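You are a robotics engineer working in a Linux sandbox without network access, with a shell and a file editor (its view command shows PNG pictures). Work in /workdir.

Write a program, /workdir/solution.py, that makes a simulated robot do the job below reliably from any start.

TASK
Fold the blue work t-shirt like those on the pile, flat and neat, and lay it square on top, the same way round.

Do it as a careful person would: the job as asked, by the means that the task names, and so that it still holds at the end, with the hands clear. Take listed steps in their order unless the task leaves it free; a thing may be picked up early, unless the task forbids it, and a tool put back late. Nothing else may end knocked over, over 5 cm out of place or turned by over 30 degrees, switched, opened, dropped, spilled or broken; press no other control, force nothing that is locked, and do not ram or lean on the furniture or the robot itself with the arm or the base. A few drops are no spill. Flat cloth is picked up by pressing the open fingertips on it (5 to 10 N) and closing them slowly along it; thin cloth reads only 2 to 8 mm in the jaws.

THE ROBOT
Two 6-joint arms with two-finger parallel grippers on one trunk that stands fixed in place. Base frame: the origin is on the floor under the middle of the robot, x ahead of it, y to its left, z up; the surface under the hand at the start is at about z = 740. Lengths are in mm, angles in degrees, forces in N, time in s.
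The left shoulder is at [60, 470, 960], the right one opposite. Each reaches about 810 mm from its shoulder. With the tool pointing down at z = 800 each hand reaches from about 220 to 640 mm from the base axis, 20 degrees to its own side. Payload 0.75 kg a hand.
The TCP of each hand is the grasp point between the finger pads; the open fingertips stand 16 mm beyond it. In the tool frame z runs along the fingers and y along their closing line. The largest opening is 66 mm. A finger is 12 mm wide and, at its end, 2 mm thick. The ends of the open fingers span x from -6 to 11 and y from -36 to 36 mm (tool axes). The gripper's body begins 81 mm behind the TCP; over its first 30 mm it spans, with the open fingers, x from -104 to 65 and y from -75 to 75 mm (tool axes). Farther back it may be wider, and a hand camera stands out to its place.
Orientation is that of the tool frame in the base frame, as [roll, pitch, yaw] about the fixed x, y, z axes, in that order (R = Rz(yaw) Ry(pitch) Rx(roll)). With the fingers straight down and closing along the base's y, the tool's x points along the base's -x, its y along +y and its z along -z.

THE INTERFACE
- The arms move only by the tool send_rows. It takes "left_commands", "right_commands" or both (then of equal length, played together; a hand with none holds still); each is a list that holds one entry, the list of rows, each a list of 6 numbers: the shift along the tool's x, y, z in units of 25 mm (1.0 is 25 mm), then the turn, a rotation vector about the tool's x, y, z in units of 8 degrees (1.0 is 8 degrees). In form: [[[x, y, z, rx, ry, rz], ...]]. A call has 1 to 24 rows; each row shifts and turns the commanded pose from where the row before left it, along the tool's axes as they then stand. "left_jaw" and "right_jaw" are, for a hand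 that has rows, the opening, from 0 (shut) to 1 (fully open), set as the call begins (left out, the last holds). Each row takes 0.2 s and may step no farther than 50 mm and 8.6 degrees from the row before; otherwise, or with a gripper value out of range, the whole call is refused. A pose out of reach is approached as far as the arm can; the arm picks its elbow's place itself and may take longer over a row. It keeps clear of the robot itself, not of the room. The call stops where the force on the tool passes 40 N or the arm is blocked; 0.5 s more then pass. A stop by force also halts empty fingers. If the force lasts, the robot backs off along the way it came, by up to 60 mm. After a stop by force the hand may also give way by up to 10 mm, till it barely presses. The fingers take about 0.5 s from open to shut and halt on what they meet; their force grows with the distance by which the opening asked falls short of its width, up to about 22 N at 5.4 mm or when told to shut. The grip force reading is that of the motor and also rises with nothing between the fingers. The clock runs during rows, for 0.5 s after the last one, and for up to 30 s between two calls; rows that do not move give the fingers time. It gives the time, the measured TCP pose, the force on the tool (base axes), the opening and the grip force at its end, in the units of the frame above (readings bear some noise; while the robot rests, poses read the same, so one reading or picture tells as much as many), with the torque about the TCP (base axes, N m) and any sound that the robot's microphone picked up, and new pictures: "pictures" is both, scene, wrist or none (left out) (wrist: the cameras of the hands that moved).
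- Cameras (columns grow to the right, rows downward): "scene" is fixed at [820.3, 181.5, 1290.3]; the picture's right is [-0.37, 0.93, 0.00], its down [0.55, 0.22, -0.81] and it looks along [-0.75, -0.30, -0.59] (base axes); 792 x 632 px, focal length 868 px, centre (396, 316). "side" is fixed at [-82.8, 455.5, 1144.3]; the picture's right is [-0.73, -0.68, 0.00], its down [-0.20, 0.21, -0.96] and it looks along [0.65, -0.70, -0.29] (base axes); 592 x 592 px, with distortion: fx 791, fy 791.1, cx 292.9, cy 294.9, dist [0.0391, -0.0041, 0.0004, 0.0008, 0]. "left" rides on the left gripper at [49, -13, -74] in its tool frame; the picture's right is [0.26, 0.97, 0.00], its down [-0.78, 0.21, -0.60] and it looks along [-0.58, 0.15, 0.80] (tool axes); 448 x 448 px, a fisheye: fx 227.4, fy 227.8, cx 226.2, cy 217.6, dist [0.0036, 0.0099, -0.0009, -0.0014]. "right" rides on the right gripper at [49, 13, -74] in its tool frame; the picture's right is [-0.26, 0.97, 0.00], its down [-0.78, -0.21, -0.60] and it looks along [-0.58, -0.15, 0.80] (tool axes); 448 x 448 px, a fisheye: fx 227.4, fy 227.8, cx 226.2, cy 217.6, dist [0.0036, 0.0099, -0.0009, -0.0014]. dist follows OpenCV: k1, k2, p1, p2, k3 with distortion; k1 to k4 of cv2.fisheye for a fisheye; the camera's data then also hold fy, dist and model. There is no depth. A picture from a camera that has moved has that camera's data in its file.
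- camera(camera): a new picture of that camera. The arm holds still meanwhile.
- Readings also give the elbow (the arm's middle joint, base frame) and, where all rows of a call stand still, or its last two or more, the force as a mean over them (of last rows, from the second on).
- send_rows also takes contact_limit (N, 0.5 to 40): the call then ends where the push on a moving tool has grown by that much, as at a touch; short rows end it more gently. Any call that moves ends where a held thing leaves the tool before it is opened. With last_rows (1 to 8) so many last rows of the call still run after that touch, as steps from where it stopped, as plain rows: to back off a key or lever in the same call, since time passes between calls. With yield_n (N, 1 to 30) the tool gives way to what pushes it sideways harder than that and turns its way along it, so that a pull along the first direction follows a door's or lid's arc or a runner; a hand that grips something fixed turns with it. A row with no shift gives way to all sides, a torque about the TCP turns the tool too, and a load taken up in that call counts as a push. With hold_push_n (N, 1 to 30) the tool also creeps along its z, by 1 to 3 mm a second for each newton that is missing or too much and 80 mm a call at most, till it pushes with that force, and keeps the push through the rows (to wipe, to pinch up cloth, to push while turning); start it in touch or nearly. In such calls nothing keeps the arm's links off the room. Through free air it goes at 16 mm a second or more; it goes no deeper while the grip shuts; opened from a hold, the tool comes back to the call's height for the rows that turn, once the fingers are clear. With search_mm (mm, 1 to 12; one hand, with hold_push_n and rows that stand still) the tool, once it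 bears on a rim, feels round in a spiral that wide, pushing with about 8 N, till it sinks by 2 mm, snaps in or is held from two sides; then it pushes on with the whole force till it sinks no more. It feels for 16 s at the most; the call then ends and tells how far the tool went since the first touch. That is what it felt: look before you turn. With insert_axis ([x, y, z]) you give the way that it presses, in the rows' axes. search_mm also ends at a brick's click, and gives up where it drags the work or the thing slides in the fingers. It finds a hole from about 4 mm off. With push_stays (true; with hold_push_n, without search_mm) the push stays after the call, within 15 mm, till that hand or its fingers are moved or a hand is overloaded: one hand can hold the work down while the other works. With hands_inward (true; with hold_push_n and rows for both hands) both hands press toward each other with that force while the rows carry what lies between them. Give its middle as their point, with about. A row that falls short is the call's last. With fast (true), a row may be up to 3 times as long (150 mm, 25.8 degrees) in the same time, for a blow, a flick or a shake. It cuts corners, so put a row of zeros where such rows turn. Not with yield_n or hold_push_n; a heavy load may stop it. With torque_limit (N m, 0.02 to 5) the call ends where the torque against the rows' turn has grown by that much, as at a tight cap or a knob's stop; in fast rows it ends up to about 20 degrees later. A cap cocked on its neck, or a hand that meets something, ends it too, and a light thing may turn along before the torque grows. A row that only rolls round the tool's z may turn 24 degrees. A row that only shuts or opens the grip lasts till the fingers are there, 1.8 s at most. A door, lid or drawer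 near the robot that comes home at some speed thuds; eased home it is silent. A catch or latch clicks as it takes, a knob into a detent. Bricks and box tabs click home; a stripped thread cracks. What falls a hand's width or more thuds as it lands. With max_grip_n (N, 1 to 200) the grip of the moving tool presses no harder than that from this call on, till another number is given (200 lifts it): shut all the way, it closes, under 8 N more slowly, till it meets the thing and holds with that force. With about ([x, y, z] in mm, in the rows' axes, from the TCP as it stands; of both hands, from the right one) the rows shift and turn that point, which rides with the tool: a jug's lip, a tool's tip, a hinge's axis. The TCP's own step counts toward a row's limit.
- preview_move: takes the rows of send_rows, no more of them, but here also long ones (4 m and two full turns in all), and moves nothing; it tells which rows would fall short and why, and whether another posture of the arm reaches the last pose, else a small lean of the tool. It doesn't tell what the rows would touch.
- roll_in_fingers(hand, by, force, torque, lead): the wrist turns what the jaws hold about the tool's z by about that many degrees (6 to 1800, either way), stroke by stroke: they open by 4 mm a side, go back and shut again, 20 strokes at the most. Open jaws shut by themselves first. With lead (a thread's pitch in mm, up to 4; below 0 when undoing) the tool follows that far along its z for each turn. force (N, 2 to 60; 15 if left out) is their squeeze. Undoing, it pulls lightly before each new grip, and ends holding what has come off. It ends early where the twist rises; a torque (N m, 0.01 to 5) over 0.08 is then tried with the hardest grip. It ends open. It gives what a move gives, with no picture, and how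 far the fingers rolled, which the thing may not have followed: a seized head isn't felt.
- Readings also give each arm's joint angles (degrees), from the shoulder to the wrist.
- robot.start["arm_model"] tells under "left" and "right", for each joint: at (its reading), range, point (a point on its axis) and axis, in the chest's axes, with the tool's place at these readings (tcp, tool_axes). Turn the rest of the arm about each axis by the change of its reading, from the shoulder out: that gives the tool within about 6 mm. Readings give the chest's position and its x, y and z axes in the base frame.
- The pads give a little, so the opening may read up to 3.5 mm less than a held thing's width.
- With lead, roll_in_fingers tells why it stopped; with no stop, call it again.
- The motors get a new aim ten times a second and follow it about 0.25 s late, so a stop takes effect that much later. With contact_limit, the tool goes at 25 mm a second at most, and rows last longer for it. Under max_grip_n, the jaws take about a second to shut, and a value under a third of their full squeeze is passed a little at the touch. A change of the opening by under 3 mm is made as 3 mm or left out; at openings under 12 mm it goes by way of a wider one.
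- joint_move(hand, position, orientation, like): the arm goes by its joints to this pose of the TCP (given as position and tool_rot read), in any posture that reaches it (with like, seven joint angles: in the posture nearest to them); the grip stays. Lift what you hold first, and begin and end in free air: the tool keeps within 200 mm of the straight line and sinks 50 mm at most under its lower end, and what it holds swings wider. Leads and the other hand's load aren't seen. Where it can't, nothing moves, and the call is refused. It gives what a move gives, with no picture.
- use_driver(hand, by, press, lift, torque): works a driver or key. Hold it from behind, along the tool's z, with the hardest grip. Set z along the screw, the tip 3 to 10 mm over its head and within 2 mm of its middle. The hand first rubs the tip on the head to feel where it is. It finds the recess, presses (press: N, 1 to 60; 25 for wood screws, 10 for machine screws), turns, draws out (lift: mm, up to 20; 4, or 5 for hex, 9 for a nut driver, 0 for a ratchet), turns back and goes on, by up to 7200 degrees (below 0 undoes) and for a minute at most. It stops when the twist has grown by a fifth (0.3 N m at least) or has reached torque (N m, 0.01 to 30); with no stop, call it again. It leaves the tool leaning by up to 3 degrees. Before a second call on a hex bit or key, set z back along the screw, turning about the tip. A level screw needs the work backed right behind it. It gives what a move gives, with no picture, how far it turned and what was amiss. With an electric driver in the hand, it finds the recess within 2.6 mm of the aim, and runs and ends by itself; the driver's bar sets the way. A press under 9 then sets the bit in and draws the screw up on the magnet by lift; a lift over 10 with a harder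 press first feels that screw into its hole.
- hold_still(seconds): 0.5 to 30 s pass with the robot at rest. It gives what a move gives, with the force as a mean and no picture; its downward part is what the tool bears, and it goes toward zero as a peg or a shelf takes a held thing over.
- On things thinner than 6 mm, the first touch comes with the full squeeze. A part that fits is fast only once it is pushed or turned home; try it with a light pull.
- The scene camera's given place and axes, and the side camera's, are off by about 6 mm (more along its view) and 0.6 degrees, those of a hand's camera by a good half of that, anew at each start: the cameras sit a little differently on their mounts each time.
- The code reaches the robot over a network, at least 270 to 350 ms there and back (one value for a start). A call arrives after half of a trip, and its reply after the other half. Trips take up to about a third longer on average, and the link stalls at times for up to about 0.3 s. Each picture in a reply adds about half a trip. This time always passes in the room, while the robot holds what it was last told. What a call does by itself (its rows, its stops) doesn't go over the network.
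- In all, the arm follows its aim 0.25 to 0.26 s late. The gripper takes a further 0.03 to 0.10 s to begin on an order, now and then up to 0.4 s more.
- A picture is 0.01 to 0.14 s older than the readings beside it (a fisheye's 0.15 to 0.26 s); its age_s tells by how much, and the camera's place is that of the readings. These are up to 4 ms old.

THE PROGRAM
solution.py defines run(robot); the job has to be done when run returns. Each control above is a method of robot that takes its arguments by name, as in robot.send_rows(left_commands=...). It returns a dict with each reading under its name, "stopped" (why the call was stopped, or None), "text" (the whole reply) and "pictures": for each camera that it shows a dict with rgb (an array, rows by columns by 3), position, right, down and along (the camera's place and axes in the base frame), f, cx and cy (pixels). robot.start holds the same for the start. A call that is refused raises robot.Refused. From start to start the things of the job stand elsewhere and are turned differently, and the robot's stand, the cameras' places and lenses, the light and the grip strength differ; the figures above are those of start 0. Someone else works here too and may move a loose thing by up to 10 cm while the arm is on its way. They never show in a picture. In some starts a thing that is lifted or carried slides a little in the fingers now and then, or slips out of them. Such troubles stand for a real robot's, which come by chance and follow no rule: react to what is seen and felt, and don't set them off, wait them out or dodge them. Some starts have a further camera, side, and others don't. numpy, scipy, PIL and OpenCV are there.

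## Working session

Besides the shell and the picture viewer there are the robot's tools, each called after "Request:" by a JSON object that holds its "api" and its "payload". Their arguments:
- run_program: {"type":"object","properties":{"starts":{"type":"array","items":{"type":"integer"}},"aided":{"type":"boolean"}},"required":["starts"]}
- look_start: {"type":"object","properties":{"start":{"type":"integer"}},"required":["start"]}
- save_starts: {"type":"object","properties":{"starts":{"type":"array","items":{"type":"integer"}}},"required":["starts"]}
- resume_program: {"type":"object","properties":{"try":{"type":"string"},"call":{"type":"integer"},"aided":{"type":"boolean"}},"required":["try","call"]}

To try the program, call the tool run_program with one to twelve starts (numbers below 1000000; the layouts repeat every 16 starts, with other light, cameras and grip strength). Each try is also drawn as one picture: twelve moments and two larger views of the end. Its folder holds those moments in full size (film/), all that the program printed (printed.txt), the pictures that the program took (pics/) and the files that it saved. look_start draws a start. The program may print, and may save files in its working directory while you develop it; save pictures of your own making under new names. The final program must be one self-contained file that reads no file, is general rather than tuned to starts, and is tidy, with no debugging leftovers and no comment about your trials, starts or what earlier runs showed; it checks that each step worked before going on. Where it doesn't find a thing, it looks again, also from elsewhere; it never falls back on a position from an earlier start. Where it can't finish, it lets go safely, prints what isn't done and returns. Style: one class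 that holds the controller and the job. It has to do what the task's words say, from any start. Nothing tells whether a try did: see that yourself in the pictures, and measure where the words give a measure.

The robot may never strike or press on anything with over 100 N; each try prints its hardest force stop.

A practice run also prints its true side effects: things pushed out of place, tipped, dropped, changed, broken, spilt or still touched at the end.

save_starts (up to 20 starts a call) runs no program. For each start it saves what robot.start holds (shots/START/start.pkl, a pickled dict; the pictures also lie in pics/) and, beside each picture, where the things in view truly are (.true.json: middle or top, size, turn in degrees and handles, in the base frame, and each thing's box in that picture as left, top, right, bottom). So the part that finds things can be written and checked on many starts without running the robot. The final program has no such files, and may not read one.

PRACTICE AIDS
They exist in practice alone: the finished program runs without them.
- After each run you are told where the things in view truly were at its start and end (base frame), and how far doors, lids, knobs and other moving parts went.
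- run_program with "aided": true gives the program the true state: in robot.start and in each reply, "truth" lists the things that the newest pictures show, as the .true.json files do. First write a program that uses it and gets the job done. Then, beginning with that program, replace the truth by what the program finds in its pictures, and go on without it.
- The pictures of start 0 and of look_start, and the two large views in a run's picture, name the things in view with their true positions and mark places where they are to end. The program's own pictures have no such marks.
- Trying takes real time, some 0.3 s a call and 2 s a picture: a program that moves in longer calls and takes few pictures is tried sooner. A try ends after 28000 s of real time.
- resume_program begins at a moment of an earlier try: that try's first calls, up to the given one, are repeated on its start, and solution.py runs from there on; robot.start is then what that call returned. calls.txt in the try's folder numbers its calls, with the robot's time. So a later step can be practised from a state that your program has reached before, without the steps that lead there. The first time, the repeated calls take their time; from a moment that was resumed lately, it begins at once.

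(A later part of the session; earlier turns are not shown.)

```bash
cd /workdir; ls -la . dev tmp runs | head -120; cat dev/core.py
```

```text
.:
total 60
drwxr-xr-x  8 agent agent  4096 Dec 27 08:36 .
drwxr-xr-x 22 root  root   4096 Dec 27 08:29 ..
drwxr-xr-x  2 agent agent  4096 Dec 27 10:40 dev
drwxr-xr-x  2 agent agent  4096 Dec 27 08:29 pics
drwxr-xr-x 41 agent agent  4096 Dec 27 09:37 runs
drwxr-xr-x 18 agent agent  4096 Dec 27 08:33 shots
-rw-r--r--  1 agent agent 27178 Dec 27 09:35 solution.py
drwxr-xr-x  3 agent agent  4096 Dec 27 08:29 start0
drwxr-xr-x  3 agent agent  4096 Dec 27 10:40 tmp

dev:
total 100
drwxr-xr-x 2 agent agent  4096 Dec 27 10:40 .
drwxr-xr-x 8 agent agent  4096 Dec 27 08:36 ..
-rw-r--r-- 1 agent agent  3968 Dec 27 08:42 base0.py
-rw-r--r-- 1 agent agent  7301 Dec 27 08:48 calib.py
-rw-r--r-- 1 agent agent  1303 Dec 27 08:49 calib2.py
-rw-r--r-- 1 agent agent 17950 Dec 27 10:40 core.py
-rw-r--r-- 1 agent agent  5802 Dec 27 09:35 devx.py
-rw-r--r-- 1 agent agent  1022 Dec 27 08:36 e1.py
-rw-r--r-- 1 agent agent  1094 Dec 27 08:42 e2.py
-rw-r--r-- 1 agent agent  1300 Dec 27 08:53 e3.py
-rw-r--r-- 1 agent agent   806 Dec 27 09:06 e3b.py
-rw-r--r-- 1 agent agent  1874 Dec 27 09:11 e4.py
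-rw-r--r-- 1 agent agent  4049 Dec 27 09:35 e5.py
-rw-r--r-- 1 agent agent  1652 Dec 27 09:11 fake.py
-rw-r--r-- 1 agent agent   634 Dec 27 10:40 off.py
-rw-r--r-- 1 agent agent  6209 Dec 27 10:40 see.py
-rw-r--r-- 1 agent agent  2148 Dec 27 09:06 sheet.py
-rw-r--r-- 1 agent agent  1934 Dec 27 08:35 vis.py

runs:
total 164
drwxr-xr-x 41 agent agent 4096 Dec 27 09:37 .
drwxr-xr-x  8 agent agent 4096 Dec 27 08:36 ..
drwxr-xr-x  3 agent agent 4096 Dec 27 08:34 002_start1
drwxr-xr-x  4 agent agent 4096 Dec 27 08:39 003_start4
drwxr-xr-x  4 agent agent 4096 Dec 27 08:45 004_start13
drwxr-xr-x  4 agent agent 4096 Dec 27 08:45 004_start4
drwxr-xr-x  4 agent agent 4096 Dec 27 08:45 004_start5
drwxr-xr-x  4 agent agent 4096 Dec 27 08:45 004_start7
drwxr-xr-x  4 agent agent 4096 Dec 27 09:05 005_start0
drwxr-xr-x  4 agent agent 4096 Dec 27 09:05 005_start1
drwxr-xr-x  4 agent agent 4096 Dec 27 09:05 005_start10
drwxr-xr-x  4 agent agent 4096 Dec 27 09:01 005_start11
drwxr-xr-x  4 agent agent 4096 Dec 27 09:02 005_start2
drwxr-xr-x  4 agent agent 4096 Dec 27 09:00 005_start3
drwxr-xr-x  4 agent agent 4096 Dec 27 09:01 005_start4
drwxr-xr-x  4 agent agent 4096 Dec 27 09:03 005_start5
drwxr-xr-x  4 agent agent 4096 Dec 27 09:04 005_start6
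drwxr-xr-x  4 agent agent 4096 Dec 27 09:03 005_start7
drwxr-xr-x  4 agent agent 4096 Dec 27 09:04 005_start8
drwxr-xr-x  4 agent agent 4096 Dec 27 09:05 005_start9
drwxr-xr-x  4 agent agent 4096 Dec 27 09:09 006_start1
drwxr-xr-x  4 agent agent 4096 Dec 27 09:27 007_start0
drwxr-xr-x  4 agent agent 4096 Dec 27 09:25 007_start12
drwxr-xr-x  4 agent agent 4096 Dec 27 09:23 007_start13
drwxr-xr-x  4 agent agent 4096 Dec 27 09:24 007_start3
drwxr-xr-x  4 agent agent 4096 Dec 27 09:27 007_start4
drwxr-xr-x  4 agent agent 4096 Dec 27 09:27 007_start5
drwxr-xr-x  4 agent agent 4096 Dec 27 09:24 007_start7
drwxr-xr-x  4 agent agent 4096 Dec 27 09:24 007_start9
drwxr-xr-x  4 agent agent 4096 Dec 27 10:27 008_start0
drwxr-xr-x  4 agent agent 4096 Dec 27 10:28 008_start1
drwxr-xr-x  4 agent agent 4096 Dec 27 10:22 008_start12
drwxr-xr-x  4 agent agent 4096 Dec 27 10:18 008_start13
drwxr-xr-x  4 agent agent 4096 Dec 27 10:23 008_start14
drwxr-xr-x  4 agent agent 4096 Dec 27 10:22 008_start2
drwxr-xr-x  4 agent agent 4096 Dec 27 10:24 008_start3
drwxr-xr-x  4 agent agent 4096 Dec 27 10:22 008_start4
drwxr-xr-x  4 agent agent 4096 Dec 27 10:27 008_start5
drwxr-xr-x  4 agent agent 4096 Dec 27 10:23 008_start7
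drwxr-xr-x  4 agent agent 4096 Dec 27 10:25 008_start8
drwxr-xr-x  4 agent agent 4096 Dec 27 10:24 008_start9

tmp:
total 3424
drwxr-xr-x 3 agent agent   4096 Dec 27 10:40 .
drwxr-xr-x 8 agent agent   4096 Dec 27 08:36 ..
-rw-r--r-- 1 agent agent 346080 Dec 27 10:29 a.jpg
-rw-r--r-- 1 agent agent 428703 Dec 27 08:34 all_left.jpg
-rw-r--r-- 1 agent agent 449489 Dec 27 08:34 all_right.jpg
-rw-r--r-- 1 agent agent 420994 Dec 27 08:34 all_scene.jpg
-rw-r--r-- 1 agent agent 482213 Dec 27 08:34 all_side.jpg
-rw-r--r-- 1 agent agent 349482 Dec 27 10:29 b.jpg
-rw-r--r-- 1 agent agent 346649 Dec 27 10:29 c.jpg
drwxr-xr-x 2 agent agent   4096 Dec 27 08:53 f
-rw-r--r-- 1 agent agent 579681 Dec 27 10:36 o.jpg
-rw-r--r-- 1 agent agent  68629 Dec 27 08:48 o.png
-rw-r--r-- 1 agent agent    869 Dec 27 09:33 r.py
-rw-r--r-- 1 agent agent    963 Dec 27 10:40 t1.py
from types import SimpleNamespace

import cv2
import numpy as np
from scipy import ndimage
from scipy.spatial import cKDTree
from scipy.spatial.transform import Rotation, Slerp

HANDS = ("left", "right")
SIDE = {"left": 1.0, "right": -1.0}
UP = np.array([0.0, 0.0, 1.0])
TABLE = 740.0
CLOTH = TABLE + 2.0
TIP = np.array([2.5, 0.0, 16.0])
UPPER_ARM, FOREARM, HAND = 305.9, 300.0, 199.7
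REACH = 586.0
CELL = 2.5
GRID = np.stack(np.meshgrid(np.arange(170, 930, CELL), np.arange(-900, 640, CELL), indexing="ij"), -1)


def unit(v):
    v = np.asarray(v, float)
    return v / (np.linalg.norm(v, axis=-1, keepdims=True) + 1e-12)


def turn(axis, degrees):
    return Rotation.from_rotvec(np.asarray(axis, float) * np.radians(degrees)).as_matrix()


def bearing(v):
    return float(np.degrees(np.arctan2(v[1], v[0])))


def heading(degrees):
    return np.array([np.cos(np.radians(degrees)), np.sin(np.radians(degrees))])


def lifted(xy, z):
    return np.array([xy[0], xy[1], z], float)


def tool_axes(yaw=0.0, lean=0.0, toward=0.0):
    """Fingers down, turned by yaw, then leant so that they point toward the given bearing."""
    return turn(lifted(heading(toward - 90), 0), lean) @ turn(UP, yaw) @ np.diag([-1.0, 1.0, -1.0])


class ShirtFolder:
    def __init__(self, robot):
        self.robot = robot
        self.reading = robot.start
        self.shoulder = {h: np.array([60.0, 470.0 * SIDE[h], 960.0]) for h in HANDS}
        self.joint_error = {h: np.zeros(6) for h in HANDS}
        self.mount_error = {c: np.zeros(6) for c in (*HANDS, "scene", "side")}
        self.aim = {h: self.read_pose(h) for h in HANDS}
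        self.goal = {h: self.tip_pose(h) for h in HANDS}

    # ---- kinematics

    def read_pose(self, hand):
        axes = Rotation.from_euler("xyz", self.reading[hand + "_tool_rot"], degrees=True).as_matrix()
        return np.array(self.reading[hand + "_position"], float), axes

    def joint_lines(self, hand, tcp, axes):
        """Direction of, and a point on, each joint's axis for this tool pose (elbow up)."""
        shoulder = self.shoulder[hand]
        wrist = tcp - HAND * axes[:, 2]
        span = min(np.linalg.norm(wrist - shoulder), UPPER_ARM + FOREARM - 0.1)
        out = unit(wrist - shoulder)
        across = unit(np.cross(UP, out))
        along = (span ** 2 + UPPER_ARM ** 2 - FOREARM ** 2) / (2 * span)
        elbow = shoulder + along * out + np.sqrt(UPPER_ARM ** 2 - along ** 2) * np.cross(out, across)
        forearm = unit(wrist - elbow)
        return [(UP, shoulder), (across, shoulder), (across, elbow), (forearm, wrist),
                (unit(np.cross(forearm, axes[:, 2])), wrist), (axes[:, 2], wrist)]

    @staticmethod
    def displaced(lines, errors, position, axes):
        for (axis, point), error in zip(lines[::-1], errors[::-1]):
            rotation = turn(axis, error)
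            position, axes = point + rotation @ (position - point), rotation @ axes
        return position, axes

    def true_tip(self, hand, tcp, axes):
        return self.displaced(self.joint_lines(hand, tcp, axes), self.joint_error[hand], tcp + axes @ TIP, axes)

    def tip_pose(self, hand):
        return self.true_tip(hand, *self.read_pose(hand))

    def motor_pose(self, hand, tip, axes):
        """The pose to command so that the fingertips truly come to this one."""
        tcp, rot = tip - axes @ TIP, axes
        for _ in range(3):
            rot = axes @ self.true_tip(hand, tcp, rot)[1].T @ rot
            tcp = tcp + tip - self.true_tip(hand, tcp, rot)[0]
        return tcp, rot

    def limits(self, hand, tcp, axes):
        """By how much a commanded pose overstretches the arm, and by how much it leaves the wrist too straight."""
        lines = self.joint_lines(hand, tcp, axes)
        across, elbow, forearm, wrist = lines[1][0], lines[2][1], *lines[3]
        rise = np.degrees(np.arcsin((elbow[2] - self.shoulder[hand][2]) / UPPER_ARM))
        bend = np.degrees(np.arctan2(np.cross(forearm, axes[:, 2]) @ across, forearm @ axes[:, 2]))
        stretch = np.linalg.norm(wrist - self.shoulder[hand]) - REACH
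        return max(stretch, 3 * (11.5 - rise), 2 * (bend - 118)), 12 - bend

    def reachable(self, hand, tip, axes):
        return max(self.limits(hand, *self.motor_pose(hand, tip, axes))) <= 0

    def within_reach(self, hand, tip, axes):
        """The command for this pose, with the tool leant, and at last drawn in, as far as the arm needs."""
        tcp, axes = self.motor_pose(hand, tip, axes)
        point = tcp + axes @ TIP
        out = unit((point - self.shoulder[hand]) * [1, 1, 0])
        outward, inward = turn(np.cross(out, UP), 0.5), turn(np.cross(out, UP), -0.5)
        for _ in range(400):
            stretch, straight = self.limits(hand, point - axes @ TIP, axes)
            if stretch <= 0 and straight <= 0:
                break
            if stretch > 0 and straight > -1:
                point = point - 2 * unit(point - self.shoulder[hand])
            else:
                axes = (outward if stretch > 0 else inward) @ axes
        return point - axes @ TIP, axes

    def pinch_pose(self, hand, xy, closing, height=CLOTH):
        """Fingertips level on this point, closing as nearly along the given bearing as the arm's reach allows."""
        radial = bearing(lifted(xy, 0) - self.shoulder[hand])
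        yaw = radial + (closing - radial) % 180 - 90
        tip = lifted(xy, height - 14)
        for share in np.linspace(0, 1, 9):
            toward = yaw + share * (radial - yaw)
            for lean in np.arange(0, 27 + 20 * share, 2.0):
                axes = tool_axes(toward, lean, toward)
                if self.reachable(hand, tip, axes) and self.reachable(hand, tip + 50 * UP, axes):
                    return lifted(xy, height), axes
        return None

    # ---- motion

    def follow(self, paths, jaw=None, hold=0, pictures=None, **options):
        """Plays true fingertip poses, one list a hand and all equally long, a row each."""
        aims = {h: [self.aim[h]] + [self.within_reach(h, *pose) for pose in path] for h, path in paths.items()}
        steps = {h: [self.aim[h]] for h in paths}
        for i in range(len(next(iter(paths.values())))):
            count = max(self.rows_needed(a[i], a[i + 1], 49.0) for a in aims.values())
            for hand, a in aims.items():
                steps[hand] += self.between(a[i], a[i + 1], count)
        rows = {hand: [] for hand in paths}
        for hand, poses in steps.items():
            for (p, r), (q, s) in zip(poses, poses[1:]):
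                spin = np.degrees(Rotation.from_matrix(r.T @ s).as_rotvec())
                rows[hand].append(np.r_[r.T @ (q - p) / 25, spin / 8].round(5).tolist())
            rows[hand] += [[0.0] * 6] * hold
            self.aim[hand], self.goal[hand] = poses[-1], paths[hand][-1]
        total = len(next(iter(rows.values())))
        for first in range(0, total, 24):
            call = dict(options)
            for hand in paths:
                call[hand + "_commands"] = [rows[hand][first:first + 24]]
                if jaw is not None:
                    call[hand + "_jaw"] = jaw
            if pictures and first + 24 >= total:
                call["pictures"] = pictures
            self.reading = self.robot.send_rows(**call)
            if self.reading["stopped"] or "out of reach" in self.reading["text"]:
                for hand in paths:
                    self.aim[hand], self.goal[hand] = self.read_pose(hand), self.tip_pose(hand)
                return False
        return True

    @staticmethod
    def rows_needed(a, b, step, spin=8.4):
        angle = np.degrees(Rotation.from_matrix(a[1].T @ b[1]).magnitude())
        return max(1, int(np.ceil(max(np.linalg.norm(b[0] - a[0]) / step, angle / spin))))

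    @staticmethod
    def between(a, b, count):
        shares = np.arange(1, count + 1) / count
        axes = Slerp([0, 1], Rotation.from_matrix([a[1], b[1]]))(shares).as_matrix()
        return [(a[0] + (b[0] - a[0]) * s, r) for s, r in zip(shares, axes)]

    def move(self, *legs, step=42.0, **options):
        """Goes straight through the given poses; each leg is a dict from hand to pose."""
        paths = {hand: [] for hand in legs[0]}
        at = {hand: self.goal[hand] for hand in paths}
        for leg in legs:
            count = max(self.rows_needed(at[h], leg[h], step, 7.8) for h in paths)
            for hand in paths:
                paths[hand] += self.between(at[hand], leg[hand], count)
            at = leg
        return self.follow(paths, **options)

    def shifted(self, hands, shift):
        return {h: (self.goal[h][0] + shift, self.goal[h][1]) for h in hands}

    # ---- pictures

    @staticmethod
    def rays(picture, pixels):
        a = (pixels[:, 0] - picture["cx"]) / picture["f"]
        b = (pixels[:, 1] - picture["cy"]) / picture.get("fy", picture["f"])
        k = picture.get("dist")
        if picture.get("model") == "fisheye":
            radius = np.hypot(a, b) + 1e-9
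            angle = radius
            for _ in range(5):
                angle = radius / np.polyval([k[3], k[2], k[1], k[0], 1], angle ** 2)
            return np.stack([np.sin(angle) * a / radius, np.sin(angle) * b / radius, np.cos(angle)], 1)
        if k is not None and len(a):
            a, b = cv2.undistortPoints(np.stack([a, b], 1)[:, None], np.eye(3), np.array(k, float))[:, 0].T
        return unit(np.stack([a, b, np.ones_like(a)], 1))

    def views(self):
        """The pictures of the last reply, each with what is needed to place its camera."""
        found = []
        for name, picture in self.reading["pictures"].items():
            view = dict(name=name, picture=picture, play=np.zeros(6), origin=np.array(picture["position"], float),
                        axes=np.array([picture["right"], picture["down"], picture["along"]], float).T)
            view["colours"] = self.colours(picture)
            if name in HANDS:
                view["lines"] = self.joint_lines(name, *self.read_pose(name))
            if view["colours"]:
                found.append(view)
        return found

    def camera_pose(self, view):
        error = self.mount_error[view["name"]]
        origin, axes = view["origin"] + view["axes"] @ error[:3], view["axes"] @ turn(error[3:], 1.0)
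        if "lines" in view:
            return self.displaced(view["lines"], self.joint_error[view["name"]] + view["play"], origin, axes)
        return origin, axes

    def on_plane(self, view, rays, height=CLOTH):
        origin, axes = self.camera_pose(view)
        d = rays @ axes.T
        return origin[:2] + d[:, :2] * ((height - origin[2]) / np.minimum(d[:, 2], -1e-3))[:, None]

    def pixels(self, view, points):
        """Where points of the room lie in a hand camera's picture."""
        picture = view["picture"]
        origin, axes = self.camera_pose(view)
        x, y, z = np.moveaxis((points - origin) @ axes, -1, 0)
        radius = np.hypot(x, y) + 1e-9
        angle = np.arctan2(radius, z)
        scale = angle * np.polyval([*picture["dist"][::-1], 1], angle ** 2) / radius
        return picture["cx"] + picture["f"] * scale * x, picture["cy"] + picture["fy"] * scale * y

    @staticmethod
    def colours(picture):
        """How much each pixel is cloth rather than table, and print rather than cloth; None if no cloth shows."""
        image = cv2.GaussianBlur(picture["rgb"].astype("f4"), (0, 0), 0.8)
        red, green, blue = image.transpose(2, 0, 1)
        total = red + green + blue + 30
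        inside = np.zeros(red.shape, bool)
        inside[3:-3, 3:-3] = True
        if picture.get("model") == "fisheye":
            v, u = np.indices(red.shape)
            inside &= np.hypot(u - picture["cx"], v - picture["cy"]) < 238
        blueness, yellowness = blue - red, (red + green) / 2 - blue
        sure = (blueness / total > 0.12) & (blue > 70) & inside
        if sure.sum() < 200:
            return None
        cloth = np.median(image[sure], 0)
        light = (blueness / total < 0.03) & (green > 1.15 * cloth[1]) & inside
        if light.sum() < 200:
            return None
        table = np.median(image[light], 0)
        yellow = (yellowness / total > 0.13 + max(0, table[:2].mean() - table[2]) / (2 * table.sum())) & (red > 110)
        low = (cloth[0] + cloth[1]) / 2 - cloth[2]
        high = np.median(yellowness[yellow & inside]) if (yellow & inside).sum() > 30 else np.inf
        return SimpleNamespace(
            cloth=(blueness - table[2] + table[0]) / (cloth[2] - cloth[0] - table[2] + table[0]),
            print=(yellowness - low) / (high - low) * ndimage.binary_dilation(yellow, iterations=2),
            blue=(blueness / total > 0.09) & (blue > 0.4 * cloth[2]),
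            table=(green > 0.72 * table[1]) & (blueness / total < 0.04) & ~yellow,
            dark=(blue < 0.6 * cloth[2]) & (red < 0.45 * table[0]) & (blueness / total < 0.09), inside=inside)

    @staticmethod
    def edges(colours):
        """Sub-pixel points on the cloth's outline (kind 0) and the print's (kind 1), with outward normals."""

        def at(field, points):
            return ndimage.map_coordinates(field.astype("f4"), points.T[::-1], order=1, mode="nearest")

        found = [(np.zeros(0), np.zeros((0, 2)), np.zeros((0, 2)))]
        for kind, field in enumerate((colours.cloth, colours.print)):
            contours = cv2.findContours((field > 0.5).astype("u1"), cv2.RETR_EXTERNAL, cv2.CHAIN_APPROX_NONE)[0]
            contours = [c[:, 0] for c in contours if len(c) > 40]
            if not contours:
                continue
            points = np.vstack(contours)[::3].astype(float)
            dv, du = np.gradient(cv2.GaussianBlur(field, (0, 0), 1.5))
            normals = -unit(np.stack([at(du, points), at(dv, points)], 1))
            profile = np.stack([at(field, points + normals * s) for s in np.arange(-4, 4.1, 0.5)], 1)
            high, low = profile[:, :2].mean(1, keepdims=True), profile[:, -2:].mean(1, keepdims=True)
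            points += normals * (np.clip((profile - low) / (high - low + 1e-6), 0, 1).sum(1, keepdims=True) / 2 - 4.25)
            outer, inner = points + 4 * normals, points - 4 * normals
            good = at(colours.inside, outer) * at(colours.inside, inner) > 0.99
            good &= (at(colours.blue, outer) if kind else at(colours.table, outer) * at(colours.blue, inner)) > 0.9
            found.append((np.full(good.sum(), kind), points[good], normals[good]))
        return tuple(np.concatenate(part) for part in zip(*found))

    def calibrate(self, views, y_range):
        """Fits the joints' zero errors and the cameras' mounts so that all views show the shirt in one place."""
        used = []
        for view in views:
            kind, pixels, normals = self.edges(view["colours"])
            rays = self.rays(view["picture"], pixels)
            xy = self.on_plane(view, rays)
            keep = (rays @ view["axes"][2] < -0.35) & (xy[:, 1] > y_range[0]) & (xy[:, 1] < y_range[1])
            if keep.sum() > 15:
                pixels, normals = pixels[keep], normals[keep]
                steps = (0, normals[:, ::-1] * [1, -1], normals)
                used.append((view, kind[keep], [self.rays(view["picture"], pixels + s) for s in steps]))
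        unknowns = [(self.joint_error[h], i, s) for h in HANDS for i, s in enumerate((0.8, 0.6, 0.7, 3, 3, 3))]
        for name, error in self.mount_error.items():
            spread = (2, 2, 2, 0.25, 0.25, 0.25) if name in HANDS else (3.5, 3.5, 6, 0.35, 0.35, 0.35)
            unknowns += [(error, i, s) for i, s in enumerate(spread)]
        unknowns += [(v["play"], i, 0.25) for v, _, _ in used if "lines" in v for i in (3, 4, 5)]
        firmness = np.array([s for _, _, s in unknowns], float) ** -2
        for gate in (60, 45, 30, 20, 12, 8, 6, 5):
            seen = []
            for view, kind, (rays, along, outward) in used:
                xy = self.on_plane(view, rays)
                normals = unit(self.on_plane(view, along) - xy)[:, ::-1] * [1, -1]
                pixel = np.sum(normals * (self.on_plane(view, outward) - xy), 1)
                normals *= np.sign(pixel)[:, None]
                slope = np.zeros((len(xy), 2, len(unknowns)))
                own = (self.joint_error.get(view["name"]), self.mount_error[view["name"]], view["play"])
                for k, (array, i, _) in enumerate(unknowns):
                    if any(array is a for a in own):
                        array[i] += 1e-3
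                        slope[:, :, k] = (self.on_plane(view, rays) - xy) / 1e-3
                        array[i] -= 1e-3
                keys = np.c_[xy, normals * gate * 1.2, kind * 1000]
                seen.append((xy, normals, 0.5 + 0.3 * pixel ** 2, slope, keys, cKDTree(keys)))
            matrix, push = np.diag(firmness), -firmness * [a[i] for a, i, _ in unknowns]
            gaps = []
            for first in seen:
                for second in seen:
                    if first is second:
                        continue
                    distance, j = second[5].query(first[4], distance_upper_bound=gate + 3)
                    i = np.flatnonzero(np.isfinite(distance))
                    j = j[i]
                    gap = np.sum((first[0][i] - second[0][j]) * second[1][j], 1)
                    rows = np.einsum("na,nak->nk", second[1][j], first[3][i] - second[3][j])
                    noise = first[2][i] + second[2][j]
                    weight = 1 / (noise * (1 + gap ** 2 / (noise + (gate / 4) ** 2)) * 3 * len(seen))
                    matrix += (rows.T * weight) @ rows
                    push -= (rows.T * weight) @ gap
                    gaps.append(gap)
            for (array, i, _), change in zip(unknowns, np.linalg.solve(matrix, push)):
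                array[i] += change
        self.goal = {h: self.true_tip(h, *self.aim[h]) for h in HANDS}
        gaps = np.concatenate(gaps)
        return len(gaps), np.median(np.abs(gaps))
```

```bash
cd /workdir; cat dev/see.py; cat dev/off.py; cat tmp/t1.py
```

```text
    # ---- finding the shirts

    def prints_in(self, view):
        """The ray through the middle of each whole chest print in a picture."""
        colours = view["colours"]
        labels, count = ndimage.label(ndimage.binary_fill_holes(ndimage.binary_closing(colours.print > 0.5)))
        found = []
        for label in np.flatnonzero(np.bincount(labels.ravel())[1:] > 40) + 1:
            blob = labels == label
            near = ndimage.binary_dilation(blob, iterations=4)
            ring = near & ~ndimage.binary_dilation(blob, iterations=2)
            rays = self.rays(view["picture"], np.argwhere(blob)[:, ::-1].astype(float))
            hull = cv2.moments(cv2.convexHull(self.on_plane(view, rays).astype("f4")))
            if (colours.inside[near].all() and colours.dark[ring].mean() < 0.03 and colours.blue[ring].mean() > 0.5
                    and 1500 < hull["m00"] < 7000):
                middle = lifted(np.array([hull["m10"], hull["m01"]]) / hull["m00"], CLOTH)
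                found.append(unit(middle - self.camera_pose(view)[0]))
        return found

    def prints(self, views):
        """The places of the chest prints, with their heights where the views allow."""
        groups = []
        for view in views:
            origin = self.camera_pose(view)[0]
            for ray in self.prints_in(view):
                if ray[2] < -0.45 and view["name"] in HANDS:
                    spot = origin + ray * (TABLE + 25 - origin[2]) / ray[2]
                    group = next((g for g in groups if np.linalg.norm(g[0][2] - spot) < 120), None)
                    if group is None:
                        groups.append(group := [])
                    group.append((origin, ray, spot))
        places = []
        for group in groups:
            matrix, push = 0.004 * np.outer(UP, UP), 0.004 * (TABLE + 25) * UP
            for origin, ray, _ in group:
                across = (np.eye(3) - np.outer(ray, ray)) * ray[2] ** 2
                matrix, push = matrix + across, push + across @ origin
            places.append(np.linalg.solve(matrix, push))
        return places

    def top_view(self, views, height):
        """The cloth and the prints on a grid at this height, each cell from the steepest clear views."""
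        points = np.dstack([GRID, np.full(GRID.shape[:2], height)])
        total = np.zeros(points.shape)
        for view in (v for v in views if v["name"] in HANDS):
            colours = view["colours"]
            hidden = ndimage.binary_dilation(ndimage.binary_opening(colours.dark, iterations=2), iterations=3)
            layers = np.dstack([colours.cloth * ~hidden, colours.print, colours.inside * np.where(hidden, 1e-9, 1)])
            u, v = self.pixels(view, points)
            layers = cv2.remap(layers.astype("f4"), u.astype("f4"), v.astype("f4"), cv2.INTER_LINEAR)
            weight = layers[..., 2] ** 4 * unit(self.camera_pose(view)[0] - points)[..., 2] ** 14
            total += np.dstack([layers[..., 0], layers[..., 1], np.ones_like(weight)]) * weight[..., None]
        return total[..., 0] / (total[..., 2] + 1e-60) > 0.5, total[..., 1] / (total[..., 2] + 1e-60) > 0.5

    def piece_at(self, views, place, height, without=None):
        """The garment that bears the print at this place: its axes, and its outline's distances from the print."""
        cloth, yellow = self.top_view(views, height)
        yellow &= np.linalg.norm(GRID - place[:2], axis=-1) < 90
        if without is not None:
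            cloth &= ~self.covers(without, GRID, 8)
        labels = ndimage.label(ndimage.binary_opening(ndimage.binary_fill_holes(cloth | yellow), iterations=3))[0]
        label = labels[tuple(np.clip((place[:2] - GRID[0, 0]) // CELL, 0, np.array(labels.shape) - 1).astype(int))]
        if not label or yellow.sum() < 100:
            return None
        mask = labels == label
        rim = GRID[mask & ~ndimage.binary_erosion(mask)] + np.random.default_rng(0).uniform(-1, 1, (1, 2))

        def straightness(angle):
            spread = [rim @ heading(angle + quarter) for quarter in (0, 90)]
            counts = [np.bincount(((s - s.min()) * 2).astype(int)).astype(float) for s in spread]
            return sum(np.sum(ndimage.gaussian_filter1d(c, 5, mode="constant") ** 2) for c in counts)

        angle = max(np.arange(0, 90, 2.0), key=straightness)
        angle = max(angle + np.arange(-2, 2.1, 0.2), key=straightness)
        triangle = GRID[ndimage.binary_fill_holes(yellow)] @ [1, 1j]
        skew = np.sum((triangle - triangle.mean()) ** 3)
        angle = max(angle + np.arange(-180, 180, 90), key=lambda a: np.cos(np.angle(skew) - 3 * np.radians(a)))
        piece = SimpleNamespace(mark=place[:2], top=place[2], angle=angle, up=heading(angle), right=heading(angle - 90))
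        piece.cells = (GRID[mask] - piece.mark) @ np.array([piece.up, piece.right]).T
        return piece

    @staticmethod
    def extent(piece, axis, low, high):
        """The outline's usual least and greatest value on one axis (0 up, 1 right), within a band on the other."""
        band = np.floor((piece.cells[:, 1 - axis] - low) / (2 * CELL)).astype(int)
        rows = [piece.cells[band == i, axis] for i in range(int((high - low) / (2 * CELL)))]
        ends = [(row.min() - CELL / 2, row.max() + CELL / 2) for row in rows if len(row)]
        return np.median(ends, 0) if ends else np.zeros(2)

    @staticmethod
    def spot(piece, up, right):
        return piece.mark + up * piece.up + right * piece.right

    def boxed(self, piece):
        """Adds the rectangle that a folded garment fills."""
        piece.low, piece.high = self.extent(piece, 0, -100, 100)[0], np.percentile(piece.cells[:, 0], 99.97) + 2
        piece.sides = self.extent(piece, 1, piece.low + 30, piece.high - 70)
        piece.length, piece.width = piece.high - piece.low, np.ptp(piece.sides)
        piece.middle = self.spot(piece, (piece.low + piece.high) / 2, piece.sides.mean())
        return piece

    @staticmethod
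    def covers(piece, points, margin):
        offset = points - piece.middle
        return ((np.abs(offset @ piece.up) < piece.length / 2 + margin)
                & (np.abs(offset @ piece.right) < piece.width / 2 + margin))

# offline perception on recorded (already corrected) views
import sys; sys.path.insert(0,'/workdir/dev')
from sheet import *
from fake import Fake
def folder(files=('core.py','see.py')):
    g={}; exec(compile(''.join(open('/workdir/dev/'+f).read() for f in files),'sol','exec'),g); return g, g['ShirtFolder'](Fake(4))
def asviews(s,V):
    out=[]
    for n,c in V:
        v=dict(name=n,picture=c,play=np.zeros(6),origin=np.array(c['position']),axes=np.array([c['right'],c['down'],c['along']]).T,colours=s.colours(c))
        if v['colours']: out.append(v)
    return out
np.set_printoptions(precision=1,suppress=True,linewidth=200)
import sys; sys.path.insert(0,'/workdir/dev')
from off import *
import time
g,s=folder()
for r in sorted(glob.glob('runs/008_*')):
    for t,V,T in recs(r[5:]):
        if t not in ('cal','flat','fold1','fold2'): continue
        t0=time.process_time(); v=asviews(s,V); P=sorted(s.prints(v),key=lambda p:-p[1])
        p=s.piece_at(v,P[0],746)
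        nk=(np.array(T['neck'][:2])-p.mark)@np.array([p.up,p.right]).T; c=(np.array(T['own_corners'])[:2,:2]-p.mark)@np.array([p.up,p.right]).T
        e=s.extent(p,0,-100,100)
        line=f"{r[9:]:8s}{t:6s} n={len(P)} {P[0]} ang={p.angle:.1f} neck={nk} hem={c.ravel()} ends={e} tip={p.cells[:,0].max():.0f} sides={s.extent(p,1,e[0]+20,e[0]+120)}"
        if t=='cal' and len(P)>1:
            q=s.boxed(s.piece_at(v,P[-1],P[-1][2]-5)); line+=f"\n      PILE {P[-1]} ang={q.angle:.1f} mid={q.middle} L={q.length:.0f} W={q.width:.0f} low={q.low:.0f} sides={q.sides}"
        print(line,f'{time.process_time()-t0:.1f}s')
```

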